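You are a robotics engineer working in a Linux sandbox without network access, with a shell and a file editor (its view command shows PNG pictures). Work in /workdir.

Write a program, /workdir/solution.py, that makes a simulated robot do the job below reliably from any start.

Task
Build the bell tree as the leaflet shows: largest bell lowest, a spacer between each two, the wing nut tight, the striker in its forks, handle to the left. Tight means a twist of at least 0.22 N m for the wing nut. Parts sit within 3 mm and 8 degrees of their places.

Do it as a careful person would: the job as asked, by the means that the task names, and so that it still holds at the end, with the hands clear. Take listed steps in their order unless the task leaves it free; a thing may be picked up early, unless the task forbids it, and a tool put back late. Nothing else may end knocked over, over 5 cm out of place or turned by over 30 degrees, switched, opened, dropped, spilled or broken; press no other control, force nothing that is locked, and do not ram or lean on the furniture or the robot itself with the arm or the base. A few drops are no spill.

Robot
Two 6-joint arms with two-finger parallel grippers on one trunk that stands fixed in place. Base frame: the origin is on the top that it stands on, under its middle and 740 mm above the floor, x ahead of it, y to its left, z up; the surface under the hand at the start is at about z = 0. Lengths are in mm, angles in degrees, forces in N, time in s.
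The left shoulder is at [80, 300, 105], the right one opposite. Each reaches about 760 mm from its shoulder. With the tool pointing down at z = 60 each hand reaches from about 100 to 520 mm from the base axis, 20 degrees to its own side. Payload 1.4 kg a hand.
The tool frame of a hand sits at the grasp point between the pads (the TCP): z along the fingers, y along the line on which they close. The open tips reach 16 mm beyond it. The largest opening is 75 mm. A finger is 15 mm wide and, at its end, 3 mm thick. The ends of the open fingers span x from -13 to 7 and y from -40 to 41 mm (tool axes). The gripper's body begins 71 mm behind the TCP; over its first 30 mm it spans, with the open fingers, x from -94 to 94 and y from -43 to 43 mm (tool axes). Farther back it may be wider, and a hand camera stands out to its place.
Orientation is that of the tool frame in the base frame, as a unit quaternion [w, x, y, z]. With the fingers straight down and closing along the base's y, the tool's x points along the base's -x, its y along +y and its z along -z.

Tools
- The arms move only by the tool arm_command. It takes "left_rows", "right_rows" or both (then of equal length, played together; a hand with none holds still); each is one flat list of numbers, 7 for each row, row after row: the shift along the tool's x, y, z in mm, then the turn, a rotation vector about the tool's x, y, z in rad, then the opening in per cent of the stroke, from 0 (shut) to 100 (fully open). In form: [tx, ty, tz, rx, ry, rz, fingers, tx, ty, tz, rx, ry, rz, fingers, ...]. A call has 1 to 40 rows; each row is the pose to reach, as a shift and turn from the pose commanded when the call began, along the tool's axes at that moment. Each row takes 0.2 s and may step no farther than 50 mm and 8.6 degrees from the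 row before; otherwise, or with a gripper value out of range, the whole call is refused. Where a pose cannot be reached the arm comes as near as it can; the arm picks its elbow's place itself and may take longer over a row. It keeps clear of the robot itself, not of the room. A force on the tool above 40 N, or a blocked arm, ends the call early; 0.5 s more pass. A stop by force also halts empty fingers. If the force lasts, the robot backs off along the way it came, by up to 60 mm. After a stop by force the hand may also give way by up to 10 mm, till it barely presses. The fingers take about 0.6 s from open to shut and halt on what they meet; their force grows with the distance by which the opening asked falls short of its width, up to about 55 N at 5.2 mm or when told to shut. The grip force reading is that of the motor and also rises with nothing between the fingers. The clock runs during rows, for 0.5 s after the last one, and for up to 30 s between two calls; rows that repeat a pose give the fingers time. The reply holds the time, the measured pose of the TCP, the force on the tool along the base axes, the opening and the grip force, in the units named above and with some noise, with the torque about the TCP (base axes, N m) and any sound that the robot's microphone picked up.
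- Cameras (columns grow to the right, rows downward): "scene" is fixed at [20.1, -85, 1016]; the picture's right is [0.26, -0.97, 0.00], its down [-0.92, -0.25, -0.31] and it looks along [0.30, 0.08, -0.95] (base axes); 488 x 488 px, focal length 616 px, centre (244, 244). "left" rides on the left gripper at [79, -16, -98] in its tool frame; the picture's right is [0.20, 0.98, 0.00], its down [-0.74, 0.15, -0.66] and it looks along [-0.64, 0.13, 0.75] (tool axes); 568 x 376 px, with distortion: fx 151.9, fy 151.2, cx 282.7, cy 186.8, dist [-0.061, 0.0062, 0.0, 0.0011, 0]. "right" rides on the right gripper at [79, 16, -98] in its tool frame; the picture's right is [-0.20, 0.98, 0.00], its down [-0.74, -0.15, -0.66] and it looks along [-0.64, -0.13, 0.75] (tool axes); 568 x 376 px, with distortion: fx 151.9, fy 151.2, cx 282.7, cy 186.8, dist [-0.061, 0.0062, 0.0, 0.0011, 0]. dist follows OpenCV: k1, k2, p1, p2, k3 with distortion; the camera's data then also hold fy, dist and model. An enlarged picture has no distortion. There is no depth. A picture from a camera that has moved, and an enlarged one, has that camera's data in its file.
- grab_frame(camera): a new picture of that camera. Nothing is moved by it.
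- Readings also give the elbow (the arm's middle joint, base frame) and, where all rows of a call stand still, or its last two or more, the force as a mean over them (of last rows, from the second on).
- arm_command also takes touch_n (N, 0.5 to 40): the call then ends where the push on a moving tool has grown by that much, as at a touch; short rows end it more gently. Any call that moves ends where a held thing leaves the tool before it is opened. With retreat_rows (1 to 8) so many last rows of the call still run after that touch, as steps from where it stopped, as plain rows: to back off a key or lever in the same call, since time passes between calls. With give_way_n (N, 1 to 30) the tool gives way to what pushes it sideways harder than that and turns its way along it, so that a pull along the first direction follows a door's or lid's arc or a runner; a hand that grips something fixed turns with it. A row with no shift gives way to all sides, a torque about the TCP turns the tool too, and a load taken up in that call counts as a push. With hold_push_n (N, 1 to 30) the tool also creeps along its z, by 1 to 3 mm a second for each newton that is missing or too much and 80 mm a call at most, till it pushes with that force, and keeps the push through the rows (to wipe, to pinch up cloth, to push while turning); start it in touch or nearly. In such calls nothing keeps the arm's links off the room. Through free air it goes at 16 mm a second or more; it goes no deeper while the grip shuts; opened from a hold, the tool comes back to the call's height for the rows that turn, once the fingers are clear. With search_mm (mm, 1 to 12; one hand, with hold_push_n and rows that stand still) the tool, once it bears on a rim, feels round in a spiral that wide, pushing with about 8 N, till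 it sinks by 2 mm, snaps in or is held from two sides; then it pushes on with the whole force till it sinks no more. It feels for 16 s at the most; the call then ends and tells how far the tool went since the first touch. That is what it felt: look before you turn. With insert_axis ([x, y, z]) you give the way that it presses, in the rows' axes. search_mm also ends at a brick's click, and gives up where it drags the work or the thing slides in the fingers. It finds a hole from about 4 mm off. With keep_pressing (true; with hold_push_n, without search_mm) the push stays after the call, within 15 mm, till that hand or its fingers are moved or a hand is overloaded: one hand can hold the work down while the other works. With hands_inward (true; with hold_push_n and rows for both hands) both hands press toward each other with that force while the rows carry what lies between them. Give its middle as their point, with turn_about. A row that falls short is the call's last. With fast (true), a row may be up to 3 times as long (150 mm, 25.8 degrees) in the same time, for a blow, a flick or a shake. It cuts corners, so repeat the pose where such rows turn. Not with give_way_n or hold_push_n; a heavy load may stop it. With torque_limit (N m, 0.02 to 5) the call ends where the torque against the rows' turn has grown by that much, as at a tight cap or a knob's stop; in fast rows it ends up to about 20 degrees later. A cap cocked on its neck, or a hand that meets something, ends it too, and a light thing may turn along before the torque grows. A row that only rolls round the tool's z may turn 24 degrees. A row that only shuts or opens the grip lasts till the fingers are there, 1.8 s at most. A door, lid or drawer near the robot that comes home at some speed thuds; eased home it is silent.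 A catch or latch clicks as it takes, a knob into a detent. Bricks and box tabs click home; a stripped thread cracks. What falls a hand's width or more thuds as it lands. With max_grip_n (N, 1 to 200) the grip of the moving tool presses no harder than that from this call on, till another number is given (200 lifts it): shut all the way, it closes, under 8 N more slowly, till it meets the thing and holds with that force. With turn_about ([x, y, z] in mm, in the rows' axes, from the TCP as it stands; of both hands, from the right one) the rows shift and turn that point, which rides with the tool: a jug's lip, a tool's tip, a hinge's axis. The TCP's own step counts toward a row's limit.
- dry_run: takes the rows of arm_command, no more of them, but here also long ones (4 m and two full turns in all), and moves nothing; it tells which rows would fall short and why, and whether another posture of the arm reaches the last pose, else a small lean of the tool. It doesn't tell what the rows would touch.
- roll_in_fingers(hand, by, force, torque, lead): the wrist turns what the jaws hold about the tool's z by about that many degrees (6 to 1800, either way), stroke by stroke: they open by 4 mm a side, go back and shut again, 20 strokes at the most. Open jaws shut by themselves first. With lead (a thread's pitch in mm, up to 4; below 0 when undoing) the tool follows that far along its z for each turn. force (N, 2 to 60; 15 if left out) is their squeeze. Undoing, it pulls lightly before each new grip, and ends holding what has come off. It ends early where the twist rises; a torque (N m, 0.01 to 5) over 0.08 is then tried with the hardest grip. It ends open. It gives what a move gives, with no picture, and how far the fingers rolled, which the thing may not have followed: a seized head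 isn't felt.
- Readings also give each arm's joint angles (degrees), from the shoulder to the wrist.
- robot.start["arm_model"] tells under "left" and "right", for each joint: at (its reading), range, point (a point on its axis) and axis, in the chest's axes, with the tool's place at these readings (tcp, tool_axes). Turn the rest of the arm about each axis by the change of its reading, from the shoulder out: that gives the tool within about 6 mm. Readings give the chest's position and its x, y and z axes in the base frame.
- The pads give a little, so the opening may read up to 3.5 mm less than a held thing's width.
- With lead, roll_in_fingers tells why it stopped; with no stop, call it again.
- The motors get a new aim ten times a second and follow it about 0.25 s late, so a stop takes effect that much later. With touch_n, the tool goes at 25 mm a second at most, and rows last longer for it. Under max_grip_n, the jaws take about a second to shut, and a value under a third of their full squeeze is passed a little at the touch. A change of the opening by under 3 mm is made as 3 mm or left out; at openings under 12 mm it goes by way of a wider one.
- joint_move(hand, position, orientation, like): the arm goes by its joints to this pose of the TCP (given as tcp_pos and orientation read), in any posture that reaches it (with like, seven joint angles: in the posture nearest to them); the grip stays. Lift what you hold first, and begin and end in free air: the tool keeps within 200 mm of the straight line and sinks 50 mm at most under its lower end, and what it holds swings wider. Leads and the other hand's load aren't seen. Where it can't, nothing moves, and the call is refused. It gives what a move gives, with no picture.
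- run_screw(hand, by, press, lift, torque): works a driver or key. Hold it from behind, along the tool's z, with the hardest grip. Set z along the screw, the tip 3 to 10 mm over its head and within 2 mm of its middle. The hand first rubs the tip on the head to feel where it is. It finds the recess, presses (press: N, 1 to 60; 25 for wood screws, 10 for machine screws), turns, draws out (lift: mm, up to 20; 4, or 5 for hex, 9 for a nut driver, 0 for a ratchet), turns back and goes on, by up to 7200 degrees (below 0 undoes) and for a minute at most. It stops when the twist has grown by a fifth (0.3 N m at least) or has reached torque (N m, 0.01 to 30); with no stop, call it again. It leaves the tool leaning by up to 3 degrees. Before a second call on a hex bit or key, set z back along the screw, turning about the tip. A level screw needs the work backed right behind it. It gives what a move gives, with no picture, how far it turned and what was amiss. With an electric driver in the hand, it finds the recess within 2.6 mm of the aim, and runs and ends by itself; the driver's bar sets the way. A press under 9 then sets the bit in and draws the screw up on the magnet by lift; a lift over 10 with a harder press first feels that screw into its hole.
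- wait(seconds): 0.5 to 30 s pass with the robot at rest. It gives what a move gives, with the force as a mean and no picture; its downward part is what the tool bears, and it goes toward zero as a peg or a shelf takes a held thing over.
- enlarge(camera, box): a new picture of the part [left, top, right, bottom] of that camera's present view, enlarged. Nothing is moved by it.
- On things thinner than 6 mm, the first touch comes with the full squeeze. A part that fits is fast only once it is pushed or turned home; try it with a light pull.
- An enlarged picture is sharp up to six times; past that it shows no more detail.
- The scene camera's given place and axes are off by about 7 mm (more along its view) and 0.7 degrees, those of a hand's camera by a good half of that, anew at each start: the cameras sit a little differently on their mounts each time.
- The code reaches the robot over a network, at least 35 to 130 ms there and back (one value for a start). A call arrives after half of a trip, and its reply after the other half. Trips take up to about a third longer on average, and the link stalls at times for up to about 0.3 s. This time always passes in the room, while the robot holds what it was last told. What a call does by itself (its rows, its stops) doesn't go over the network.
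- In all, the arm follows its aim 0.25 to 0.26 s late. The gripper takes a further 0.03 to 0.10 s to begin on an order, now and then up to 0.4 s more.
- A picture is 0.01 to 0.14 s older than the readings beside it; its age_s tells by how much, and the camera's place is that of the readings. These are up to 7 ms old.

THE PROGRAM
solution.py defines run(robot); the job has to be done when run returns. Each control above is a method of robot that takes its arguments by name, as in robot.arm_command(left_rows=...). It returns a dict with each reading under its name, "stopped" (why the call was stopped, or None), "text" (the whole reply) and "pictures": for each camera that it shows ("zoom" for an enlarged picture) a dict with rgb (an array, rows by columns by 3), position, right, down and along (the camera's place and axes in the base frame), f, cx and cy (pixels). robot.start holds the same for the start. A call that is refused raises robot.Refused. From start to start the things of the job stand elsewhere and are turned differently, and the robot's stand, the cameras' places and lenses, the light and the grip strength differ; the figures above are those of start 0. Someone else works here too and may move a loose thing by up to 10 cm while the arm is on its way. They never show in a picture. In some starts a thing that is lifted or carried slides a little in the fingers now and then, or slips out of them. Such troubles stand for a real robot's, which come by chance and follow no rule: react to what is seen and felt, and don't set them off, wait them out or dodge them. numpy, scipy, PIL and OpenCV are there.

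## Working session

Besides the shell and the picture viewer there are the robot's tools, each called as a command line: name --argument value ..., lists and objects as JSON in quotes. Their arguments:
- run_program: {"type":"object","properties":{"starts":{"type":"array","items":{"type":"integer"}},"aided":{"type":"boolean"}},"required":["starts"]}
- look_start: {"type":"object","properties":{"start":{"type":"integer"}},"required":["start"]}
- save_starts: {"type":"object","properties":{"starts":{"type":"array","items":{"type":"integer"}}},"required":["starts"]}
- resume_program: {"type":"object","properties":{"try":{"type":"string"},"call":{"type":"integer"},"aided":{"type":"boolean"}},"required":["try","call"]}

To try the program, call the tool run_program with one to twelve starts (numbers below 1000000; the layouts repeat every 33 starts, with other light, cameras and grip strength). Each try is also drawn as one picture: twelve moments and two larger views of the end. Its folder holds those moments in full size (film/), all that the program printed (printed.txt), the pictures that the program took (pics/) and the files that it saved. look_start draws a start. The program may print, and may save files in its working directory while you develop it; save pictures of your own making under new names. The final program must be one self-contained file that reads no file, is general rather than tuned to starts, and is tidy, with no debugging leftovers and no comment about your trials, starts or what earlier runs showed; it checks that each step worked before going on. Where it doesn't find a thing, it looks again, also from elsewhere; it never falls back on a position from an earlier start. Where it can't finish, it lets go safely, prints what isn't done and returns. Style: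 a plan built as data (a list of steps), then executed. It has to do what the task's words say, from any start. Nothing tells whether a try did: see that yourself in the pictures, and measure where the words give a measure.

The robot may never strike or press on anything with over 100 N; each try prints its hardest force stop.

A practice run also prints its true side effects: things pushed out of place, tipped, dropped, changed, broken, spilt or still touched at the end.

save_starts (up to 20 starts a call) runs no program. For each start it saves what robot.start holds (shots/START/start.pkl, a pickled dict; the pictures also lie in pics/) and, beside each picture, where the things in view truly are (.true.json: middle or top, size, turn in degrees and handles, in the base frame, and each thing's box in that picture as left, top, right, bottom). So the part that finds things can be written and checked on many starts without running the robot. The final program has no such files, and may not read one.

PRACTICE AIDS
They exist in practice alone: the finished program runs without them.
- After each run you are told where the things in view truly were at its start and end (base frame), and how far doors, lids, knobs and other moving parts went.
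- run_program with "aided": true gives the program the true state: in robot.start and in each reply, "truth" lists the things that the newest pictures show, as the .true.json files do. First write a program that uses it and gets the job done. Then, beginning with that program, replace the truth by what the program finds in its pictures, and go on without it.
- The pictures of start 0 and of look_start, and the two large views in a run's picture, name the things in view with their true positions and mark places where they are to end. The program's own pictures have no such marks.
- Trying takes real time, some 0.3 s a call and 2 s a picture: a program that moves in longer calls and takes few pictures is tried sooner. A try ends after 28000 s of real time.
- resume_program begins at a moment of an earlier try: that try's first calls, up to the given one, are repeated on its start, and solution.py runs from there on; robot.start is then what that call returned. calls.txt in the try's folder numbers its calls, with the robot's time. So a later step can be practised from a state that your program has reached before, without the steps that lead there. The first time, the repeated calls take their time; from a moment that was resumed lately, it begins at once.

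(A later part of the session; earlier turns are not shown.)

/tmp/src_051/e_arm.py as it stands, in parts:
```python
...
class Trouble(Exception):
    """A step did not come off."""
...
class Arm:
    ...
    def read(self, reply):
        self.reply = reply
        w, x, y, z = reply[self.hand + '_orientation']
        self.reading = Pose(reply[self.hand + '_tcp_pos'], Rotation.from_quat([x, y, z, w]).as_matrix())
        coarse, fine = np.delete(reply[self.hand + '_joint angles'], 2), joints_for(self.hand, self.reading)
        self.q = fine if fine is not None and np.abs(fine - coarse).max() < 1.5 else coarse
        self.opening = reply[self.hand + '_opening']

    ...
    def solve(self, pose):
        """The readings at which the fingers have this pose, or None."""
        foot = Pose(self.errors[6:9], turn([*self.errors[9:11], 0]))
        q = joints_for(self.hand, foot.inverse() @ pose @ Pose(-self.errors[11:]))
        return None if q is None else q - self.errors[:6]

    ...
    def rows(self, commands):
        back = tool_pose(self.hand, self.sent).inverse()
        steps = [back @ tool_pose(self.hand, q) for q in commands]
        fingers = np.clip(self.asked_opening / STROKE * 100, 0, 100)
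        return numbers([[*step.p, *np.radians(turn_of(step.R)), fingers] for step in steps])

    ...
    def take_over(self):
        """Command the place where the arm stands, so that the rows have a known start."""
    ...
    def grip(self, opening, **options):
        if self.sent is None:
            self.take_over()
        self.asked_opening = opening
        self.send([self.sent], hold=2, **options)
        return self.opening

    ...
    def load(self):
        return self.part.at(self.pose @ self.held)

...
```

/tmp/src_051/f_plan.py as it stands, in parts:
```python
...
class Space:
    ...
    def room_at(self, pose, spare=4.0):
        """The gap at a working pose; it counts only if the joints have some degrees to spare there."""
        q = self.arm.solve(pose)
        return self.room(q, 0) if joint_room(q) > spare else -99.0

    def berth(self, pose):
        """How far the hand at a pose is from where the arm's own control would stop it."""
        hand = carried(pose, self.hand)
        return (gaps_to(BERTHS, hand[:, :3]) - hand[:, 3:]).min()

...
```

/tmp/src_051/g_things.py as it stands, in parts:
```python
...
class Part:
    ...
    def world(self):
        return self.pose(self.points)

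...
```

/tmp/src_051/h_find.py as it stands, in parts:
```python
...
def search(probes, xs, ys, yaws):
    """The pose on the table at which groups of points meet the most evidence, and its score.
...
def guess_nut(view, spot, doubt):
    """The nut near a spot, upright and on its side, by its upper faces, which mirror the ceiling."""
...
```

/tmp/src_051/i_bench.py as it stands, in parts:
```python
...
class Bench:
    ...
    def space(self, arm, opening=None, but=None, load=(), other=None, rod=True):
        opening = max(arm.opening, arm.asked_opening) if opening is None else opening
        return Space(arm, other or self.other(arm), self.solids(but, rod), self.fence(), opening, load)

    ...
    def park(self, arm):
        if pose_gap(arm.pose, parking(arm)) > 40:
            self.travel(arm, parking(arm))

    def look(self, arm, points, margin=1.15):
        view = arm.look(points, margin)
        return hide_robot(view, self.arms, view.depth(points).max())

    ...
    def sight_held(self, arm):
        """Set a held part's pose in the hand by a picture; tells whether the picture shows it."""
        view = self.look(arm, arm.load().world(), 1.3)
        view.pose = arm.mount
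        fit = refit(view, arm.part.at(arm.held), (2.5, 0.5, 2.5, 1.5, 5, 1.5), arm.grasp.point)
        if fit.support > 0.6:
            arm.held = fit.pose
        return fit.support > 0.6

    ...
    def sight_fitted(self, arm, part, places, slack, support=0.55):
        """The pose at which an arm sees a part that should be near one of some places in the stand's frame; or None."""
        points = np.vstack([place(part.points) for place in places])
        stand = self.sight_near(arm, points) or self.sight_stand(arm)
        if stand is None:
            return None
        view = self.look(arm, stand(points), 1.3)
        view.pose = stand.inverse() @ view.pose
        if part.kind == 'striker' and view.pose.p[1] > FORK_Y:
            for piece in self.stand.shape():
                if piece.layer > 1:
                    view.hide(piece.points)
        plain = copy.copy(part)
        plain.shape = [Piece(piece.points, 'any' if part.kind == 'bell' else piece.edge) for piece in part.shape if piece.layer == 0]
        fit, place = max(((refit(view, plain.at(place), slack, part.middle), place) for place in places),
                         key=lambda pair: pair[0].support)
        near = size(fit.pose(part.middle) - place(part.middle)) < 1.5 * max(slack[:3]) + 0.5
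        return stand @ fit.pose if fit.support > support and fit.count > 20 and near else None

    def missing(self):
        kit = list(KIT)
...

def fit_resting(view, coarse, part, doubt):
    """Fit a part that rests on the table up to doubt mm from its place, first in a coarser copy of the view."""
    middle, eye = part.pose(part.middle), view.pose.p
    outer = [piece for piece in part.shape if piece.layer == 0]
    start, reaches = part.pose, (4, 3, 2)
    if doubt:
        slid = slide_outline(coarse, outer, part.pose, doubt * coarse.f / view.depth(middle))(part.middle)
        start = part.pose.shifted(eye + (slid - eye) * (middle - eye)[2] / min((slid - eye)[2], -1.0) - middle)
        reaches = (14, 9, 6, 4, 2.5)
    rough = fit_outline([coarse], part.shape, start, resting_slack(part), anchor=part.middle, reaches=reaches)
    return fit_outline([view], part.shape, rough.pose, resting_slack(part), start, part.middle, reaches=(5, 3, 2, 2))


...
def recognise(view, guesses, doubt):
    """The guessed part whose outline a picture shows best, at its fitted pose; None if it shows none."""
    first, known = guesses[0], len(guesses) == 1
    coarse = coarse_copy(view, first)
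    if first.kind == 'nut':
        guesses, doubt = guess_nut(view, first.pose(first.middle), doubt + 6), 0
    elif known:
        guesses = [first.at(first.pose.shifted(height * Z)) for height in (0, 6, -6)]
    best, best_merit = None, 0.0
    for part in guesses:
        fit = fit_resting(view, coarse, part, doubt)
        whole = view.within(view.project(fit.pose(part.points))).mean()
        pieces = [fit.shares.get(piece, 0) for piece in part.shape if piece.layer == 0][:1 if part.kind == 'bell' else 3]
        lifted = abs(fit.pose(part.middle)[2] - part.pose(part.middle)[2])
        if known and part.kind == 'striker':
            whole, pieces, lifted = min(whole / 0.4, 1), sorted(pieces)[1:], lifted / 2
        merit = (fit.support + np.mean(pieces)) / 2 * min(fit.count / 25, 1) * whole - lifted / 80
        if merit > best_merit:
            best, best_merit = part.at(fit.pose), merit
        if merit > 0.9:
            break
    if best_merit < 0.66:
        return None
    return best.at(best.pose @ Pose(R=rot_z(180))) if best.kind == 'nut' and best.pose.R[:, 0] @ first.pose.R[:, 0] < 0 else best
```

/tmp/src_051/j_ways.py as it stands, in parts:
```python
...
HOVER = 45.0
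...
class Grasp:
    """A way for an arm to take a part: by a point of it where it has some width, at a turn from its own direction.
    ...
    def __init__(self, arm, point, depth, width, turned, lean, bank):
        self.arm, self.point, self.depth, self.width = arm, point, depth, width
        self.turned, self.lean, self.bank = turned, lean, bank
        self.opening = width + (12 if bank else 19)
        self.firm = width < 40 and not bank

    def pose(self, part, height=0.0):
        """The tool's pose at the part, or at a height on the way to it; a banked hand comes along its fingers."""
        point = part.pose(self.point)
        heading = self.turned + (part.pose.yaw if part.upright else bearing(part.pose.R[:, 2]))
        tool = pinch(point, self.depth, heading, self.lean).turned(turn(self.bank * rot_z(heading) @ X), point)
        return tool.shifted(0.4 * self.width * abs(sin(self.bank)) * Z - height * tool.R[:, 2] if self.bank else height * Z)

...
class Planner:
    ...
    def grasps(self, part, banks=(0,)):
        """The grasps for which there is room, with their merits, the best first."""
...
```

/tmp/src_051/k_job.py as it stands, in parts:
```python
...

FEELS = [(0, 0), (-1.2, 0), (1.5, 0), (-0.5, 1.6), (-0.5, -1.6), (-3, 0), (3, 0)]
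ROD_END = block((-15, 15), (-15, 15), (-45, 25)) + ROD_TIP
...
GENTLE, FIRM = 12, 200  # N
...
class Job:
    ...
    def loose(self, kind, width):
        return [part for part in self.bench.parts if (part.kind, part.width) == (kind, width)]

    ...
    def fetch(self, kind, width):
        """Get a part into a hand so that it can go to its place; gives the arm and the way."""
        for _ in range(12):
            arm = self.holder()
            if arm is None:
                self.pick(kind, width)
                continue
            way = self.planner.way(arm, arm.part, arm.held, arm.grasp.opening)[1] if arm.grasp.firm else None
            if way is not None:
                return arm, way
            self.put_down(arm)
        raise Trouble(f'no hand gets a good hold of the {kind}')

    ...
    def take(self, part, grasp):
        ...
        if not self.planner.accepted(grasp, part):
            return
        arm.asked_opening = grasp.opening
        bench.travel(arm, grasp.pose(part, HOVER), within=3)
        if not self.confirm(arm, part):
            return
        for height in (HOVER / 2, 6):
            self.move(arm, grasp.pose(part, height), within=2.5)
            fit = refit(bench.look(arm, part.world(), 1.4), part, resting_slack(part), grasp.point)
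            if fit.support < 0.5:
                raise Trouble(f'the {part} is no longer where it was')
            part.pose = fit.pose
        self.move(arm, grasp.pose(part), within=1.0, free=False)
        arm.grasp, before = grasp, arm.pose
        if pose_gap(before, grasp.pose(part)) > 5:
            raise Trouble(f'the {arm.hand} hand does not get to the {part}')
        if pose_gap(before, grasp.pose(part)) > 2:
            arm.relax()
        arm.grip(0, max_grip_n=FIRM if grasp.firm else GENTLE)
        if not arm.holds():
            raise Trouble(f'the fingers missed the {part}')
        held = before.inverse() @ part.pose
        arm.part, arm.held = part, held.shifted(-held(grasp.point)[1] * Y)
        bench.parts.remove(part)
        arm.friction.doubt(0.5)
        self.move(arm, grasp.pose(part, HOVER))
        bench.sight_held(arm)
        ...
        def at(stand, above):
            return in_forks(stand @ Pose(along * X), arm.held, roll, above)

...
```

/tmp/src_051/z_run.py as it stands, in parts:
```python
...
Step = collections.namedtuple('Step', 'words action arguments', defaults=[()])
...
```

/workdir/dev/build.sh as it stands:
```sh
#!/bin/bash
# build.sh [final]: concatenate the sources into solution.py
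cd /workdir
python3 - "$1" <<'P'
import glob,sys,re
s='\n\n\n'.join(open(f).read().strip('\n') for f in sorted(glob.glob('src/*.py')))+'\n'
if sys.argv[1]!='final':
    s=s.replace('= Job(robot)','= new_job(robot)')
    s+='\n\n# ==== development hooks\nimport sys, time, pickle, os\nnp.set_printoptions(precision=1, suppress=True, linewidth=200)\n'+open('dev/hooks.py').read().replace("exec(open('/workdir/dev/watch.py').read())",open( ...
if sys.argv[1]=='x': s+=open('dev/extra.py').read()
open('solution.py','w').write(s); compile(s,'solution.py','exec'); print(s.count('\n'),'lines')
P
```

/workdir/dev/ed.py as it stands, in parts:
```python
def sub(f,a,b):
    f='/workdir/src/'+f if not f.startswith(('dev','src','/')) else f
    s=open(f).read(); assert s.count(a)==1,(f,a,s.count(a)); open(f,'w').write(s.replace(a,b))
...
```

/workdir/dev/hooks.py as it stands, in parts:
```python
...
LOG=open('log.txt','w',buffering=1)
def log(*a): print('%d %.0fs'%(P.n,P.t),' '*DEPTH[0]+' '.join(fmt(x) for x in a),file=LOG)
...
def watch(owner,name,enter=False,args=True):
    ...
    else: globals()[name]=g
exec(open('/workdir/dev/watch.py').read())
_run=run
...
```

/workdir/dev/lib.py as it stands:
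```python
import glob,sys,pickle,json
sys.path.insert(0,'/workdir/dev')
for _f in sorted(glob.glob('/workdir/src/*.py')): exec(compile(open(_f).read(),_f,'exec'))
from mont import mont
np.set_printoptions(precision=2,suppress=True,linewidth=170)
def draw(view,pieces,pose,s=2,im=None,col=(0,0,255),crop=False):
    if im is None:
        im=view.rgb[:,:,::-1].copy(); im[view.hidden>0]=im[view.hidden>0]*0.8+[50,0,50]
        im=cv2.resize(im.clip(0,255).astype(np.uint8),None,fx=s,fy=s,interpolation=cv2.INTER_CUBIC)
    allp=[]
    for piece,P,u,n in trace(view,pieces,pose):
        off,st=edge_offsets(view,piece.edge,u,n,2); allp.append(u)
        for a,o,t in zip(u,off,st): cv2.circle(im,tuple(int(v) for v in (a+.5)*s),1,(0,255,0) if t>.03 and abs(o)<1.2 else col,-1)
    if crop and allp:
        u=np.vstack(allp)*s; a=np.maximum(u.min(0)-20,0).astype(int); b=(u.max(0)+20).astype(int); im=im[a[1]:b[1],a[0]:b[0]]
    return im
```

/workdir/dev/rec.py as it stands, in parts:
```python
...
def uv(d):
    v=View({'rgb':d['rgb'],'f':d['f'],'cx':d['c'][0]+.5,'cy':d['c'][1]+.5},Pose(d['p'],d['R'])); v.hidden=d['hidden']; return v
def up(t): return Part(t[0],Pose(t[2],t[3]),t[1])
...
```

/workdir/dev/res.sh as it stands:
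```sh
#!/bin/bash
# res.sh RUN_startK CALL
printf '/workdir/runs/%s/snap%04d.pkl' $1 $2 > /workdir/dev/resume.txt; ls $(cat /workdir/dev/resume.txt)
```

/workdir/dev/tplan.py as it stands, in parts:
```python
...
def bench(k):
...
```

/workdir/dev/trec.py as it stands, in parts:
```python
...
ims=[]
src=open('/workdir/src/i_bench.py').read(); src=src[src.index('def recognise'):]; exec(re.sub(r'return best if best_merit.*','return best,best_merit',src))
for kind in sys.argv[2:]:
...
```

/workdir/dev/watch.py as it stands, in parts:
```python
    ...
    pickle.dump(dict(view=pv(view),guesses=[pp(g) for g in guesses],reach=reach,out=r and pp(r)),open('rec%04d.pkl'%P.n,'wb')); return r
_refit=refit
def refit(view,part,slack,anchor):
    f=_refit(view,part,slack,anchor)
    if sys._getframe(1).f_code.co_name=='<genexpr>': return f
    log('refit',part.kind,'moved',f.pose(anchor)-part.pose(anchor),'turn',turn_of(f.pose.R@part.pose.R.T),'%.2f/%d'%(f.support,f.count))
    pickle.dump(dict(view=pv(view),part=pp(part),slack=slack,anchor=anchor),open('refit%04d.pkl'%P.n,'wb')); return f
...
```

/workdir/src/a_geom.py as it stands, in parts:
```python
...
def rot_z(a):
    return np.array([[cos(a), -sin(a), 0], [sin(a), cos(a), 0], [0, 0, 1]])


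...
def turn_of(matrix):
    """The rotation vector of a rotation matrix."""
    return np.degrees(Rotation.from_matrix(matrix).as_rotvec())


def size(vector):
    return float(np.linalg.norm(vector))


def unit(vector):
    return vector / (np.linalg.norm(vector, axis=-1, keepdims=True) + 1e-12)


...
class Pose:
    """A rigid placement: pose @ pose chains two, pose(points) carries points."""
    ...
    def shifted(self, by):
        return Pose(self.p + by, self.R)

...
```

```bash
cd /workdir; cat > /tmp/e1.py <<'E'
import sys; sys.path.insert(0,'dev')
from ed import *
f='src/i_bench.py'
sub(f,'''    if first.kind == 'nut':
        guesses, doubt = guess_nut(view, first.pose(first.middle), doubt + 6), 0
    elif known:
        guesses = [first.at(first.pose.shifted(height * Z)) for height in (0, 6, -6)]
    best, best_merit = None, 0.0
    for part in guesses:
        fit = fit_resting(view, coarse, part, doubt)
''','''    if known:
        guesses = [first.at(first.pose.shifted(height * Z)) for height in (0, 6, -6)]
    nuts = guess_nut(view, first.pose(first.middle), doubt + 6) if first.kind == 'nut' else []
    best, best_merit = None, 0.0
    for part in nuts + guesses:
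        fit = fit_resting(view, coarse, part, 0 if part in nuts else doubt)
''')
sub(f,'''def fit_resting(view''','''def refit_closely(view, part, slack, anchor):
    """Refit a part that the hand is at.

    The nut mirrors many false edges: its fit is begun at several turns and distances, and is half believed in distance.
    """
    def best(poses):
        return max((refit(view, part.at(pose), slack, anchor) for pose in poses), key=lambda fit: fit.support)

    if part.kind != 'nut':
        return refit(view, part, slack, anchor)
    ray = unit(part.pose(anchor) - view.pose.p)
    turned = best(part.pose @ Pose(R=rot_z(yaw)) for yaw in (0, 7, -7, 14, -14))
    fit = best(turned.pose.shifted(farther * ray) for farther in (0, 3, -3))
    fit.pose = fit.pose.shifted(ray * (ray @ (part.pose(anchor) - fit.pose(anchor))) / 2)
    return fit


def fit_resting(view''')
sub(f,"fit = refit(view, arm.part.at(arm.held), (2.5","fit = refit_closely(view, arm.part.at(arm.held), (2.5")
f='src/k_job.py'
sub(f,"fit = refit(bench.look(arm, part.world(), 1.4)","fit = refit_closely(bench.look(arm, part.world(), 1.4)")
sub(f,"FEELS = [(0, 0), (-1.2, 0), (1.5, 0), (-0.5, 1.6), (-0.5, -1.6), (-3, 0), (3, 0)]",
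"FEELS = [(0, 0), (-1.2, 0), (1.5, 0), (-0.5, 1.6), (-0.5, -1.6), (-3, 0), (3, 0), (0, 0), (-2, 1), (2, -1), (-2, -1), (2, 1),\n         (-4.5, 0), (4.5, 0)]")
sub(f,'''                return stand
        raise Trouble(f'the {part} does not go on the rod')''','''                return stand
        arm.grasp.good = False
        raise Trouble(f'the {part} does not go on the rod')''')
sub(f,"arm.grasp.opening)[1] if arm.grasp.firm else None","arm.grasp.opening)[1] if arm.grasp.good else None")
sub(f,"FIRM if grasp.firm else GENTLE","FIRM if grasp.good else GENTLE")
sub('src/j_ways.py',"self.firm = width","self.good = width")
f='dev/watch.py'
sub(f,'''_refit=refit
def refit(view,part,slack,anchor):
    f=_refit(view,part,slack,anchor)
    if sys._getframe(1).f_code.co_name=='<genexpr>': return f
''','''_refit=refit_closely
def refit_closely(view,part,slack,anchor):
    f=_refit(view,part,slack,anchor)
''')
E
python3 /tmp/e1.py; grep -n "\.firm" -r src dev/*.py
cat > /tmp/t8.py <<'E'
import sys; sys.path.insert(0,'/workdir/dev')
from rec import *
import time
R=pickle.load(open('/tmp/nutrows.pkl','rb'))
half=int(sys.argv[1]); n=collections.Counter(); t=time.time()
for r in R[half::2]:
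    d=pickle.load(open(r['file'],'rb')); v=uv(d['view']); g=[up(t) for t in d['guesses']]
    p=recognise(v,g,d['reach']); pos=r['near'] or r['old'] is not None
    n[pos,p is not None]+=1
    if pos!=(p is not None): print(r['file'][14:],pos,p and p.pose.p)
    elif p and r['old'] and (size(p.pose.p-r['old'][2])>6 or size(turn_of(p.pose.R@r['old'][3].T))>15): print('differs',r['file'][14:],r['known'],p.pose.p-r['old'][2],round(p.pose.tilt),round(Pose(R=r['old'][3]).tilt),r['truth']['tilt'],round(p.pose.yaw),round(Pose(R=r['old'][3]).yaw),r['truth']['yaw'])
print(n,time.time()-t)
E
export OMP_NUM_THREADS=1 OPENBLAS_NUM_THREADS=1; (timeout 560 python3 /tmp/t8.py 0 & timeout 560 python3 /tmp/t8.py 1; wait)
```

```text
differs 040_start33/rec0977.pkl False [ 0.73 -1.53 -0.95] 90 90 90 -8 -18 178.0
051_start136/rec0823.pkl False [245.86 -29.07   2.92]
Counter({(True, True): 88, (False, False): 56, (False, True): 1}) 117.51367259025574
differs 040_start33/rec0925.pkl False [ 0.43 -0.52 -2.33] 91 93 90 -9 -11 178.0
044_start110/rec0052.pkl True None
051_start162/rec0703.pkl False [390.66 300.32   3.33]
Counter({(True, True): 81, (False, False): 63, (True, False): 1, (False, True): 1}) 129.10027956962585
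```

```bash
cd /workdir; awk '$1>=470 && $1<=640' runs/051_start132/log.txt | cut -c1-200 | head -120; head -c 2500 runs/051_start132/stops.txt
```

```text
484 609s > take spacer<[113.3 232.5   1.4] y0 t0> left lean -34 turned 350 bank 14 at [0.  0.  4.5]
491 632s   inspect -> spacer<[108.9 234.5   5.3] y0 t0> 1.00/62 
491 632s  confirm left spacer<[108.9 234.5   5.3] y0 t0> -> True  
492 633s  move z30 off [ 0.7 -0.1  2. ] 0.1 deg op 31.50 F [ 2.6 -0.4  0.1]
493 633s  refit spacer moved [-0.7  0.   0.1] turn [-0.   0.1  0. ] 1.00/70
494 634s  TEXT left hand out of reach, approached as far as the a rm can: row 2 (row 2: the arm would meet the robot's body; short by 20.0 mm and 
495 635s  TEXT left hand out of reach, approached as far as the a rm can: row 1 (row 1: the arm would meet the robot's body; short by 13.0 mm and 
496 636s  TEXT left hand out of reach, approached as far as the a rm can: row 1 (row 1: the arm would meet the robot's body; short by 13.0 mm and 
497 637s  TEXT left hand out of reach, approached as far as the a rm can: row 1 (row 1: the arm would meet the robot's body; short by 13.0 mm and 
498 638s  TEXT left hand out of reach, approached as far as the a rm can: row 1 (row 1: the arm would meet the robot's body; short by 13.0 mm and 
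499 639s  TEXT left hand out of reach, approached as far as the a rm can: row 1 (row 1: the arm would meet the robot's body; short by 13.0 mm and 
500 640s  TEXT left hand out of reach, approached as far as the a rm can: row 1 (row 1: the arm would meet the robot's body; short by 13.0 mm and 
500 640s  move z17 off [10.1 -2.9 13.9] 0.2 deg op 31.50 F [ 0.9 -0.8  0.9]
501 640s  refit spacer moved [ 0.5 -0.1 -0.4] turn [ 0.  0. -0.] 1.00/74
502 641s  TEXT left hand out of reach, approached as far as the a rm can: row 1 (row 1: the arm would meet the robot's body; short by 5.0 mm and 0
503 642s  TEXT left hand out of reach, approached as far as the a rm can: row 1 (row 1: the arm would meet the robot's body; short by 16.0 mm and 
504 643s  TEXT left hand out of reach, approached as far as the a rm can: row 1 (row 1: the arm would meet the robot's body; short by 15.0 mm and 
505 644s  TEXT left hand out of reach, approached as far as the a rm can: row 1 (row 1: the arm would meet the robot's body; short by 16.0 mm and 
506 645s  TEXT left hand out of reach, approached as far as the a rm can: row 1 (row 1: the arm would meet the robot's body; short by 14.0 mm and 
507 646s  TEXT left hand out of reach, approached as far as the a rm can: row 1 (row 1: the arm would meet the robot's body; short by 15.0 mm and 
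508 647s  TEXT left hand out of reach, approached as far as the a rm can: row 1 (row 1: the arm would meet the robot's body; short by 15.0 mm and 
508 647s  move z12 off [12.8 -4.1 19.1] 0.2 deg op 31.50 F [ 1.3 -0.1  0. ]
508 647s TROUBLE in take the left hand does not get to the spacer 1.00/70 1.00/74
508 647s > recover
511 651s  TEXT left hand out of reach, approached as far as the a rm can: row 2 (row 2: the arm would meet the robot's body; short by 15.0 mm and 
543 653s > take spacer<[108.7 234.5   5.1] y-0 t0> right lean -34 turned 350 bank 14 at [0.  0.  4.5]
974 t: 858.9
left_tcp_pos: [265.3, 304.8, 279.0]
left_orientation: [0.298, -0.043, 0.953, -0.025]
left_ft_force: [-0.1, -0.3, -0.2]
left_moment: [0.02, -0.03, -0.01]
left_opening: 46.4
left_grip_force: 0.1
left_joint angles: [-5.0, -25.2, 0.0, 90.4, 80.1, 85.8, 1.4]
left_elbow: [-32.0, 291.9, 344.1]
right_tcp_pos: [162.7, 189.8, 83.9]
right_orientation: [-0.123, 0.123, 0.953, 0.248]
right_ft_force: [2.0, 2.7, -1.2]
right_moment: [0.07, 0.08, 0.05]
right_opening: 31.1
right_grip_force: 0.1
right_joint angles: [66.5, 31.1, 0.0, 84.7, 39.3, 68.9, 85.9]
right_elbow: [121.9, -156.1, 331.1]
right joints allow a turn about the tool's z of: [30.0, -210.0]
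chest position: [-0.0, 0.1, 105.1]
chest axes: [[1.0, 0.0, 0.0], [0.0, 1.0, 0.0], [0.0, 0.0, 1.0]]
stops so far: 1
stopped in row 20 (right hand): the arm was blocked (arm near the robot's body); the commanded pose is now the measured one [[  1.1 -21.2  88.9  82.4  90.6   1.4]
 [ 20.  -13.1  91.2  66.2  82.6  30. ]
 [ 20.  -13.1  91.2  66.2  82.6  30. ]
 [ 72.5  36.   82.7  35.5  66.2  93.8]]
```

```bash
cd /workdir; awk '$1>=440' runs/051_start132/log.txt | grep -E "take|TROUBLE|STOP|AT |STEP|put_down|sweep" | cut -c1-220 | head -60; grep -h "SURVEY\|adjust" runs/051_start132/log.txt | tail -4; sed -n 1,3p /dev/null; cat dev/why.py | head -40
```

```text
459 609s STEP put a spacer on the 64 mm bell
484 609s > take spacer<[113.3 232.5   1.4] y0 t0> left lean -34 turned 350 bank 14 at [0.  0.  4.5]
508 647s TROUBLE in take the left hand does not get to the spacer 1.00/70 1.00/74
543 653s > take spacer<[108.7 234.5   5.1] y-0 t0> right lean -34 turned 350 bank 14 at [0.  0.  4.5]
689 705s > take spacer<[108.7 234.5   5.1] y-0 t0> left lean -24 turned 330 bank 14 at [0.  0.  4.5]
732 751s TROUBLE in take the left hand does not get to the spacer 1.00/69 1.00/69
774 757s > take spacer<[110.4 235.1   4.3] y0 t1> left lean -34 turned 350 bank 14 at [0.  0.  4.5]
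800 792s TROUBLE in take the left hand does not get to the spacer 1.00/75 1.00/78
847 800s > take spacer<[108.6 234.8   5.2] y0 t0> right lean -34 turned 350 bank 14 at [0.  0.  4.5]
970 822s > take spacer<[108.6 234.8   5.2] y0 t0> right lean -24 turned 340 bank 23 at [0.  0.  4.5]
974 859s  STOP stopped in row 20 (right hand): the arm was blocked (arm near the robot's body); the comma
974 859s    AT <[169.  184.4  78.3] y170 t149> q [66.5 31.1 84.6 39.4 68.9 85.9] F [ 2.   2.7 -1.2] op 31.10
974 859s TROUBLE in take the right arm was stopped on its way 
985 865s > take spacer<[108.6 234.8   5.2] y0 t0> left lean -12 turned 350 bank 0 at [0.  0.  4.5]
1019 877s > take spacer<[108.6 234.8   5.2] y0 t0> left lean -24 turned 320 bank 14 at [0.  0.  4.5]
1048 916s TROUBLE in take the left hand does not get to the spacer 0.99/67 1.00/68
1052 921s STEP 
1052 921s STEP 
37 62s adjust 10 misfit 1.4 <[373.5   5.8   0. ] y-159 t0>
37 62s adjust 10 misfit 1.4 <[373.5   5.8   0. ] y-159 t0>
58 86s SURVEY 3 missing [] stand <[373.5   5.8   0. ] y-159 t0>
157 215s SURVEY 1 missing [] stand <[372.8   6.7   0. ] y-158 t0>
import sys; sys.path.insert(0,'/workdir/dev')
from tplan import *
def why(sp,pose):
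    q=sp.arm.solve(pose)
    if joint_room(q)<5: return (-99+(joint_room(q)+99)/100,'joint',None if q is None else np.round(q))
    links, hand = link_balls(sp.arm, q), carried(sp.arm.place(q), sp.hand)
    balls = np.vstack([hand, links[3:]]); low=hand[2 * len(FINGER_BALLS):]; outer = np.vstack([hand, links[-2:]])
    g=gaps_to(sp.solids, balls[:, :3]) - balls[:, 3:]; i,j=np.unravel_index(g.argmin(),g.shape)
    s=np.linalg.norm(hand[:,None,:3]-links[:5,:3],axis=2)-hand[:,3:]-links[:5,3]
    r=min((g.min(),'solid',(int(i),np.round(sp.solids[j,:3]))),(ball_gap(balls, sp.other),'other',None),(s.min(),'self',divmod(int(s.argmin()),5)),((low[:, 2] - low[:, 3]).min(),'floor',None),((inside_by(sp.fence, outer[:, :2]) - outer[:, 3]).min(),'fence',None),key=lambda t:t[0])
    return (round(float(r[0]),1),)+r[1:]
```

View /workdir/shots/0/pics/000_scene.png

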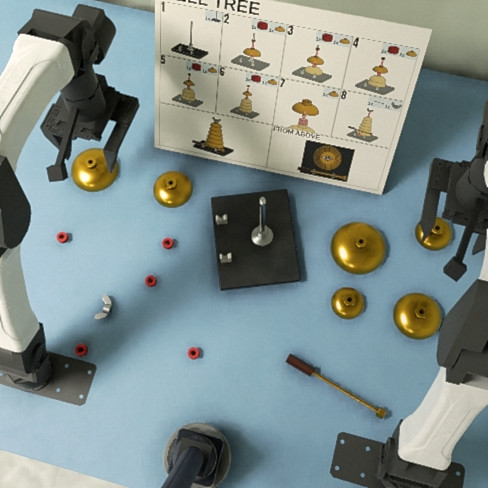

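```bash
cd /workdir; cat dev/extra.py | head -30; cat > /tmp/t10.py <<'E'
import sys; sys.path.insert(0,'/workdir/dev')
from snap import *
job=load('051_start132',459); b=job.bench; pl=job.planner
for p in b.parts: print(p,p.pose.p)
for a in b.arms: print(a.hand,a.errors,a.pose.p)
part=job.loose('spacer',0)[0]; part.pose=Pose([108.7,234.5,5])
for banks in ((0,),(-14,14),(-23,23),(-32,32),(-42,42)):
    G=pl.grasps(part,banks); print(banks,len(G))
    for m,g in G[:12]:
        sp=pl.space(g.arm,g.opening,but=part)
        print('  %.1f'%m,g.arm.hand,g.lean,g.turned,g.bank,'berth %.1f %.1f'%(sp.berth(g.pose(part)),sp.berth(g.pose(part,HOVER))),'room %.1f'%sp.room_at(g.pose(part)),g.arm.solve(g.pose(part)).round())
E
python3 /tmp/t10.py
```

```text
_make=make_plan
def make_plan(job):
    plan=_make(job); return plan[:[s.words for s in plan].index('put a spacer on the 64 mm bell')+1]
56 mm bell [ 306.12 -175.      0.01]
striker [ 165.85 -180.27   10.17]
nut [190.65 207.8    6.93]
spacer [113.27 232.46   1.4 ]
left [ 0.   -1.18  1.    3.21  1.33 -3.85 16.22 -4.16 -2.88  1.05  0.65  0.7   0.33 -0.85] [267.62 298.89 272.43]
right [-0.71  0.63  0.65  0.4  -1.04 -1.09  8.12  0.89 -1.53  0.03 -1.24  1.49 -0.71 -0.31] [356.14 -20.63 201.01]
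(0,) 4
  -7.5 left -24 350 0 berth -14.8 -3.9 room 12.6 [ 29.  -9. 146.  61.  80.  21.]
  -9.8 left -34 350 0 berth -15.9 -3.8 room 11.8 [ 27.   3. 143.  63.  79.  18.]
  -10.7 left -24 0 0 berth -12.6 -3.9 room 17.1 [ 23. -10. 147.  61.  79.  25.]
  -11.0 left -12 350 0 berth -13.2 -4.1 room 12.7 [ 34. -24. 150.  61.  83.  27.]
(-14, 14) 34
  -2.0 left -12 0 14 berth -10.5 -0.5 room 13.6 [ 42. -16. 146.  63.  90.  48.]
  -3.0 left -12 350 14 berth -12.1 -5.2 room 19.5 [ 48. -15. 146.  63.  92.  44.]
  -3.7 left -24 350 14 berth -12.4 1.6 room 20.5 [ 41.  -3. 142.  64.  87.  37.]
  -3.9 left -24 0 14 berth -12.6 6.0 room 14.1 [ 34.  -4. 143.  64.  86.  40.]
  -6.2 left -12 340 14 berth -15.4 -7.5 room 23.7 [ 54. -14. 145.  63.  93.  40.]
  -7.0 left -24 340 14 berth -15.8 -3.3 room 21.8 [ 47.  -2. 142.  64.  89.  34.]
  -9.2 left -12 330 14 berth -18.6 -8.8 room 14.0 [ 59. -14. 145.  62.  95.  36.]
  -9.3 left -34 350 14 berth -14.4 5.1 room 11.0 [ 36.   7. 140.  65.  84.  33.]
  -10.1 left -24 330 14 berth -18.9 -8.5 room 21.1 [ 53.  -2. 141.  64.  91.  31.]
  -10.1 left -24 10 14 berth -15.3 4.8 room 10.5 [ 27.  -5. 145.  64.  84.  43.]
  -11.3 left -12 10 14 berth -13.3 1.0 room 7.3 [ 36. -17. 147.  64.  89.  52.]
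  -12.0 right -34 350 14 berth -14.4 5.1 room 8.2 [72. 60. 50. 61. 54. 80.]
(-23, 23) 83
  -2.6 left -12 0 23 berth -10.5 0.8 room 20.5 [ 49.  -8. 143.  66.  94.  56.]
  -3.2 right -24 350 23 berth -12.5 1.9 room 18.0 [73. 46. 72. 40. 63. 84.]
  -4.1 left -12 350 23 berth -12.2 -4.9 room 24.9 [ 55.  -7. 143.  65.  96.  52.]
  -4.7 right -24 0 23 berth -12.6 6.5 room 12.6 [73. 54. 58. 52. 60. 72.]
  -4.8 left -24 350 23 berth -12.5 1.9 room 20.3 [ 46.   3. 140.  66.  91.  46.]
  -5.4 left -12 10 23 berth -13.1 2.7 room 15.0 [ 42.  -8. 144.  66.  92.  59.]
  -6.3 left -24 0 23 berth -12.6 6.5 room 12.6 [ 40.   2. 140.  66.  89.  49.]
  -6.5 right -12 350 23 berth -12.2 -4.9 room 10.4 [77. 42. 76. 39. 77. 88.]
  -6.5 left 0 0 23 berth -10.2 -8.0 room 10.1 [ 60. -15. 145.  66. 100.  66.]
  -7.4 left -12 340 23 berth -15.6 -10.7 room 27.3 [ 61.  -7. 142.  65.  98.  49.]
  -8.0 right -34 350 23 berth -14.5 5.3 room 11.2 [71. 51. 67. 43. 53. 81.]
  -8.2 left 0 350 23 berth -14.3 -11.9 room 12.2 [ 66. -16. 145.  65. 102.  62.]
(-32, 32) 170
  -1.2 right -12 0 32 berth -10.5 2.3 room 16.4 [75. 40. 83. 28. 70. 78.]
  -2.9 right -12 350 32 berth -12.2 -4.0 room 18.2 [77. 36. 90. 21. 76. 88.]
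  -3.2 right -24 350 32 berth -12.5 2.6 room 20.1 [73. 41. 86. 23. 62. 84.]
  -3.7 left 0 0 32 berth -10.2 -6.3 room 22.1 [ 64.  -5. 141.  69. 102.  72.]
  -3.8 left -12 0 32 berth -10.5 2.3 room 19.0 [ 53.   1. 139.  68.  97.  63.]
  -4.3 right 0 0 32 berth -10.2 -6.3 room 10.6 [79. 35. 89. 23. 84. 82.]
  -5.4 left -12 350 32 berth -12.2 -4.0 room 27.5 [ 60.   1. 139.  68.  99.  60.]
  -5.8 right -12 10 32 berth -12.9 3.4 room 11.8 [74. 45. 73. 36. 65. 67.]
  -6.1 left -24 350 32 berth -12.5 2.6 room 20.1 [ 51.   9. 137.  69.  94.  54.]
  -6.4 right -12 340 32 berth -15.7 -10.6 room 19.6 [79. 33. 95. 17. 82. 99.]
  -6.5 left 0 10 32 berth -12.7 0.0 room 21.4 [ 58.  -5. 141.  69. 100.  75.]
  -6.7 right -24 0 32 berth -12.6 6.7 room 10.5 [72. 47. 75. 34. 57. 73.]
(-42, 42) 143
  -0.9 right 0 0 42 berth -10.2 -4.4 room 21.3 [ 79.  31. 102.   4.  82.  83.]
  -1.1 right -12 0 42 berth -10.5 1.7 room 17.8 [74. 35. 97.  8. 68. 79.]
  -2.8 right -12 350 42 berth -12.1 -2.8 room 25.0 [ 77.  32. 103.   2.  75.  89.]
  -3.1 right 0 10 42 berth -12.4 0.9 room 18.7 [76. 34. 97.  8. 74. 73.]
  -5.0 right 0 350 42 berth -14.3 -11.6 room 21.1 [ 82.  29. 105.   2.  91.  93.]
  -5.1 right -24 350 42 berth -12.4 3.5 room 12.0 [73. 37. 98.  4. 61. 85.]
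  -5.1 right 15 20 42 berth -14.4 0.1 room 21.0 [ 79.  30. 102.   2.  84.  69.]
  -5.2 left 0 0 42 berth -10.2 -4.4 room 27.4 [ 68.   7. 137.  72. 104.  77.]
  -5.3 right 15 10 42 berth -14.7 -6.4 room 20.0 [ 82.  28. 105.   1.  92.  78.]
  -5.5 left -12 0 42 berth -10.5 1.7 room 17.8 [ 57.  11. 135.  72.  99.  70.]
  -5.8 right 15 30 42 berth -15.1 0.1 room 16.9 [77. 33. 98.  6. 75. 60.]
  -5.9 right -12 340 42 berth -15.3 -9.9 room 25.5 [ 79.  29. 108.  -1.  84.  98.]
```

```bash
cd /workdir; cat > dev/extra.py <<'E'


def experiment(job):
    b=job.bench; pl=job.planner
    part=job.loose('spacer',0)[0]; part.pose=Pose([108.7,234.5,5]); rows=[]
    for a in b.arms: b.park(a)
    for banks in ((0,),(-14,14),(-23,23),(-32,32),(-42,42)):
        for m,g in pl.grasps(part,banks)[:70]:
            a=g.arm
            if a.sent is None: a.take_over()
            qs=[a.solve(g.pose(part,h)) for h in (150,HOVER,HOVER/2,0)]
            qs=[q for q in qs if q is not None]
            t=a.robot.dry_run(**{a.hand+'_rows':a.rows(qs)})['text']
            t1=a.robot.dry_run(**{a.hand+'_rows':a.rows(qs[-1:])})['text']
            log(g,'%.1f'%m); print('    A',t.replace('\n',' | '),'\n    B',t1.replace('\n',' | '),file=LOG)
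    raise SystemExit
_make=make_plan
def make_plan(job):
    return [Step('put a spacer on the 64 mm bell',experiment,(job,))]
E
dev/build.sh x; dev/res.sh 051_start132 459
```

```text
2622 lines
/workdir/runs/051_start132/snap0459.pkl
```

resume_program --try "051_start132" --call 459

```text
start 132: the program ran to its end; ended at 700 s after 497 calls; force stops 0; side effects: none; picture: runs/052_start132/film.png
truly, at the start (base frame, mm): bell tree stand middle [368.0, 7.0, 89.0], turned -159.0 degrees; cup bell middle [400.0, -170.0, 18.0], turned -91.0 degrees; spacer middle [152.0, 54.0, 5.0], turned -121.0 degrees; cup bell middle [427.0, 324.0, 17.0], turned -125.0 degrees; spacer middle [251.0, 159.0, 5.0], turned -77.0 degrees; cup bell middle [307.0, -288.0, 16.0], turned -7.0 degrees; spacer middle [323.0, 151.0, 5.0], turned 88.0 degrees; cup bell middle [426.0, 174.0, 15.0], turned 132.0 degrees; spacer middle [288.0, 333.0, 5.0], turned -54.0 degrees; cup bell middle [459.0, -291.0, 14.0], turned -70.0 degrees; spacer middle [110.0, 234.0, 5.0], turned -125.0 degrees; cup bell middle [299.0, -172.0, 13.0], turned -81.0 degrees; striker middle [160.0, -180.0, 7.0], turned -106.0 degrees; wing nut middle [186.0, 219.0, 9.0], turned 178.0 degrees; leaflet middle [598.0, 23.0, 133.0], turned -89.0 degrees
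truly, at the end (base frame, mm): bell tree stand middle [368.0, 7.0, 89.0], turned -159.0 degrees; cup bell middle [373.0, -5.0, 44.0], turned -67.0 degrees; cup bell middle [373.0, -5.0, 65.0], turned 113.0 degrees; cup bell middle [373.0, -5.0, 87.0], turned 16.0 degrees; spacer middle [373.0, -6.0, 87.0], turned 3.0 degrees; cup bell middle [373.0, -6.0, 109.0], turned 164.0 degrees; spacer middle [373.0, -6.0, 129.0], turned 160.0 degrees; cup bell middle [373.0, -6.0, 131.0], turned -47.0 degrees; spacer middle [110.0, 234.0, 5.0], turned -125.0 degrees; cup bell middle [299.0, -172.0, 13.0], turned -81.0 degrees; striker middle [160.0, -180.0, 7.0], turned -106.0 degrees; wing nut middle [186.0, 219.0, 9.0], turned 178.0 degrees
```

```bash
cd /workdir; wc -l runs/052_start132/log.txt; head -c 3000 runs/052_start132/log.txt; cat runs/052_start132/printed.txt | tail; tail -3 runs/052_start132/calls.txt
```

```text
746 runs/052_start132/log.txt
459 0s STEP put a spacer on the 64 mm bell
462 613s left lean -24 turned 350 bank 0 at [0.  0.  4.5] -7.5
    A left hand would fall short: row 1, 2, 3, 4 (row 1: joint 4 at its end (1 is at the shoulder); short by 170.0 mm and 46.0 degrees; another posture of the arm reaches the last pose) 
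    B every row is in reach
464 613s left lean -34 turned 350 bank 0 at [0.  0.  4.5] -9.8
    A left hand would fall short: row 1, 2, 3, 4 (row 1: joint 4 at its end (1 is at the shoulder); short by 178.0 mm and 56.0 degrees; another posture of the arm reaches the last pose) 
    B every row is in reach
466 613s left lean -24 turned 0 bank 0 at [0.  0.  4.5] -10.7
    A left hand would fall short: row 1, 2, 3, 4 (row 1: joint 4 at its end (1 is at the shoulder); short by 167.0 mm and 45.0 degrees; another posture of the arm reaches the last pose) 
    B every row is in reach
468 613s left lean -12 turned 350 bank 0 at [0.  0.  4.5] -11.0
    A left hand would fall short: row 1, 2, 3, 4 (row 1: joint 4 at its end (1 is at the shoulder); short by 158.0 mm and 34.0 degrees; no clear posture reaches the last pose from here; it does with the tool turned by [-9.0, 12.0, 1.0] degrees about the base axes) 
    B left hand would fall short: row 1 (row 1: the arm would meet the robot's body; short by 41.0 mm and 6.0 degrees; no clear posture reaches the last pose from here; it does with the tool turned by [-9.0, 12.0, 1.0] degrees about the base axes)
470 613s left lean -12 turned 0 bank 14 at [0.  0.  4.5] -2.0
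    A left hand would fall short: row 1, 2, 3, 4 (row 1: joint 4 at its end (1 is at the shoulder); short by 156.0 mm and 34.0 degrees; no clear posture reaches the last pose from here) 
    B left hand would fall short: row 1 (row 1: the arm would meet the robot's body; short by 39.0 mm and 6.0 degrees; no clear posture reaches the last pose from here)
472 613s left lean -12 turned 350 bank 14 at [0.  0.  4.5] -3.0
    A left hand would fall short: row 1, 2, 3, 4 (row 1: joint 4 at its end (1 is at the shoulder); short by 163.0 mm and 34.0 degrees; no clear posture reaches the last pose from here) 
    B left hand would fall short: row 1 (row 1: the arm would meet the robot's body; short by 19.0 mm and 3.0 degrees; no clear posture reaches the last pose from here)
474 613s left lean -24 turned 350 bank 14 at [0.  0.  4.5] -3.7
    A left hand would fall short: row 1, 2, 3, 4 (row 1: joint 4 at its end (1 is at the shoulder); short by 157.0 mm and 43.0 degrees; no clear posture reaches the last pose from here; it does with the tool turned by [-18.0, 21.0, 12.0] degrees about the base axes) 
    B left hand would fall short: row 1 (row 1: the arm would meet the robot's body; short by 15.0 mm and 3.0 degrees; no clear posture reaches the last pose from here; it does with the tool turned by [-18.0, 21.0, 12.0] degrees about the base axes)
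476 613s left lean -24 turned 0 bank 14 at [0.  0.  4.5] -3.9
    A left hand would fall short: row 1, 2, 3, 4 (row 1: joint 4954 699.5 s dry_run
955 699.6 s dry_run
956 699.7 s dry_run
```

```bash
cd /workdir; python3 - <<'E'
import re
L=open('runs/052_start132/log.txt').read().split('\n')[1:]
for i in range(0,len(L)-3,3):
    h=L[i].split(' ',2)[2].replace('at [0.  0.  4.5]','')
    def s(t):
        t=t.strip()[2:]
        if 'every row' in t: return 'OK'
        m=re.search(r'short: row ([\d, ]+) \(row \d+: (.*?); short by ([\d.]+) mm.*?degrees; (\w+ \w+)',t)
        return '%s|%s|%s|%s'%(m[1].replace(' ',''),m[2][:8] if 'joint' in m[2] else m[2][-10:],m[3],m[4]) if m else t
    a,b=s(L[i+1]),s(L[i+2])
    if 'OK' in a+b or 'another' in b: print(h,'  A',a,'  B',b)
E
```

```text
left lean -24 turned 350 bank 0  -7.5   A 1,2,3,4|joint 4 |170.0|another posture   B OK
left lean -34 turned 350 bank 0  -9.8   A 1,2,3,4|joint 4 |178.0|another posture   B OK
left lean -24 turned 0 bank 0  -10.7   A 1,2,3,4|joint 4 |167.0|another posture   B OK
```

```bash
cd /workdir; grep -A2 -E "left lean -34 turned 350 bank 14|left lean -24 turned 330 bank 14|left lean -24 turned 320 bank 14|right lean -24 turned 340 bank 23|right lean -34 turned 350 bank 14" runs/052_start132/log.txt | grep -v "^    A"; grep "^    B" runs/052_start132/log.txt | sed 's/[-0-9.]\+/N/g' | sort | uniq -c; sed -n 459,492p runs/051_start132/calls.txt | tr '\n' ';'
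```

```text
484 613s left lean -34 turned 350 bank 14 at [0.  0.  4.5] -9.3
    B left hand would fall short: row 1 (row 1: the arm would meet the robot's body; short by 15.0 mm and 3.0 degrees; no clear posture reaches the last pose from here; it does with the tool turned by [-8.0, 10.0, 8.0] degrees about the base axes)
486 613s left lean -24 turned 330 bank 14 at [0.  0.  4.5] -10.1
    B left hand would fall short: row 1 (row 1: the arm would meet the robot's body; short by 44.0 mm and 8.0 degrees; no clear posture reaches the last pose from here; it does with the tool turned by [-10.0, 26.0, 12.0] degrees about the base axes)
--
492 613s right lean -34 turned 350 bank 14 at [0.  0.  4.5] -12.0
    B right hand would fall short: row 1 (row 1: the arm would meet the robot's body; short by 53.0 mm and 6.0 degrees; no clear posture reaches the last pose from here)
--
498 613s left lean -24 turned 320 bank 14 at [0.  0.  4.5] -14.1
    B left hand would fall short: row 1 (row 1: the arm would meet the robot's body; short by 54.0 mm and 11.0 degrees; no clear posture reaches the last pose from here; it does with the tool turned by [17.0, 24.0, 7.0] degrees about the base axes)
--
572 613s right lean -24 turned 340 bank 23 at [0.  0.  4.5] -10.3
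    B right hand would fall short: row 1 (row 1: the arm would meet the robot's body; short by 38.0 mm and 4.0 degrees; no clear posture reaches the last pose from here)
      3     B every row is in reach
     96     B left hand would fall short: row N (row N: the arm would meet the robot's body; short by N mm and N degrees; no clear posture reaches the last pose from here)
     18     B left hand would fall short: row N (row N: the arm would meet the robot's body; short by N mm and N degrees; no clear posture reaches the last pose from here; it does with the tool turned by [N, N, N] degrees about the base axes)
      3     B right hand would fall short: row N (row N: joint N at its end (N is at the shoulder); short by N mm and N degrees; no clear posture reaches the last pose from here)
    128     B right hand would fall short: row N (row N: the arm would meet the robot's body; short by N mm and N degrees; no clear posture reaches the last pose from here)
459 610.0 s enlarge;460 612.5 s dry_run;461 612.6 s dry_run;462 612.8 s dry_run;463 612.9 s dry_run;464 613.0 s dry_run;465 613.2 s dry_run;466 613.3 s dry_run;467 613.5 s dry_run;468 613.7 s dry_run;469 613.8 s dry_run;470 614.0 s dry_run;471 614.1 s dry_run;472 617.1 s dry_run;473 617.3 s dry_run;474 617.4 s dry_run;475 617.6 s dry_run;476 617.7 s dry_run;477 617.8 s dry_run;478 618.0 s dry_run;479 618.1 s dry_run;480 618.3 s dry_run;481 618.4 s dry_run;482 618.6 s dry_run;483 618.7 s dry_run;484 618.9 s dry_run;485 626.7 s arm_command;486 626.9 s dry_run;487 627.0 s dry_run;488 627.2 s dry_run;489 630.5 s arm_command;490 631.5 s arm_command;491 631.7 s enlarge;492 633.2 s arm_command;
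```

```bash
cd /workdir; cat > dev/extra.py <<'E'


def experiment(job):
    b=job.bench; pl=job.planner
    part=job.loose('spacer',0)[0]
    for a in b.arms: b.park(a)
    a=b.arms[0]; out=[]
    for op in (38,75):
      a.grip(op)
      for lean,turned,bank in ((-34,350,0),(-24,350,0),(-34,350,14),(-12,0,0))[:4 if op==38 else 1]:
        g=Grasp(a,4.5*Z,3,19,turned,lean,bank)
        for y,z in ((194,5),(214,5),(226,5),(234,5),(242,5),(254,5),(234,0),(234,15),(234,28),(234,50)):
            lo,hi=80,160
            while hi-lo>1.3:
                x=(lo+hi)/2; part.pose=Pose([x,y,z]); q=a.solve(g.pose(part))
                t=a.robot.dry_run(**{a.hand+'_rows':a.rows([q])})['text']
                if 'every row' in t: hi=x
                else: lo=x; last=t
            log(op,lean,turned,bank,'y',y,'z',z,'x',hi,'berth',pl.space(a,op).berth(g.pose(part)),q,last[34:80],last[-45:]); out.append((op,q))
    pickle.dump(out,open('edge.pkl','wb'))
    raise SystemExit
_make=make_plan
def make_plan(job):
    return [Step('put a spacer on the 64 mm bell',experiment,(job,))]
E
dev/build.sh x
```

```text
2627 lines
```

resume_program --try "051_start132" --call 459

```text
start 132: the program ran to its end; ended at 660 s after 303 calls; force stops 0; side effects: none; picture: runs/053_start132/film.png
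truly, at the start (base frame, mm): bell tree stand middle [368.0, 7.0, 89.0], turned -159.0 degrees; cup bell middle [400.0, -170.0, 18.0], turned -91.0 degrees; spacer middle [152.0, 54.0, 5.0], turned -121.0 degrees; cup bell middle [427.0, 324.0, 17.0], turned -125.0 degrees; spacer middle [251.0, 159.0, 5.0], turned -77.0 degrees; cup bell middle [307.0, -288.0, 16.0], turned -7.0 degrees; spacer middle [323.0, 151.0, 5.0], turned 88.0 degrees; cup bell middle [426.0, 174.0, 15.0], turned 132.0 degrees; spacer middle [288.0, 333.0, 5.0], turned -54.0 degrees; cup bell middle [459.0, -291.0, 14.0], turned -70.0 degrees; spacer middle [110.0, 234.0, 5.0], turned -125.0 degrees; cup bell middle [299.0, -172.0, 13.0], turned -81.0 degrees; striker middle [160.0, -180.0, 7.0], turned -106.0 degrees; wing nut middle [186.0, 219.0, 9.0], turned 178.0 degrees; leaflet middle [598.0, 23.0, 133.0], turned -89.0 degrees
truly, at the end (base frame, mm): bell tree stand middle [368.0, 7.0, 89.0], turned -159.0 degrees; cup bell middle [373.0, -5.0, 44.0], turned -67.0 degrees; cup bell middle [373.0, -5.0, 65.0], turned 113.0 degrees; cup bell middle [373.0, -5.0, 87.0], turned 16.0 degrees; cup bell middle [373.0, -6.0, 109.0], turned 164.0 degrees; cup bell middle [373.0, -6.0, 131.0], turned -47.0 degrees; spacer middle [110.0, 234.0, 5.0], turned -125.0 degrees; cup bell middle [299.0, -172.0, 13.0], turned -81.0 degrees; striker middle [160.0, -180.0, 7.0], turned -106.0 degrees; wing nut middle [186.0, 219.0, 9.0], turned 178.0 degrees
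```

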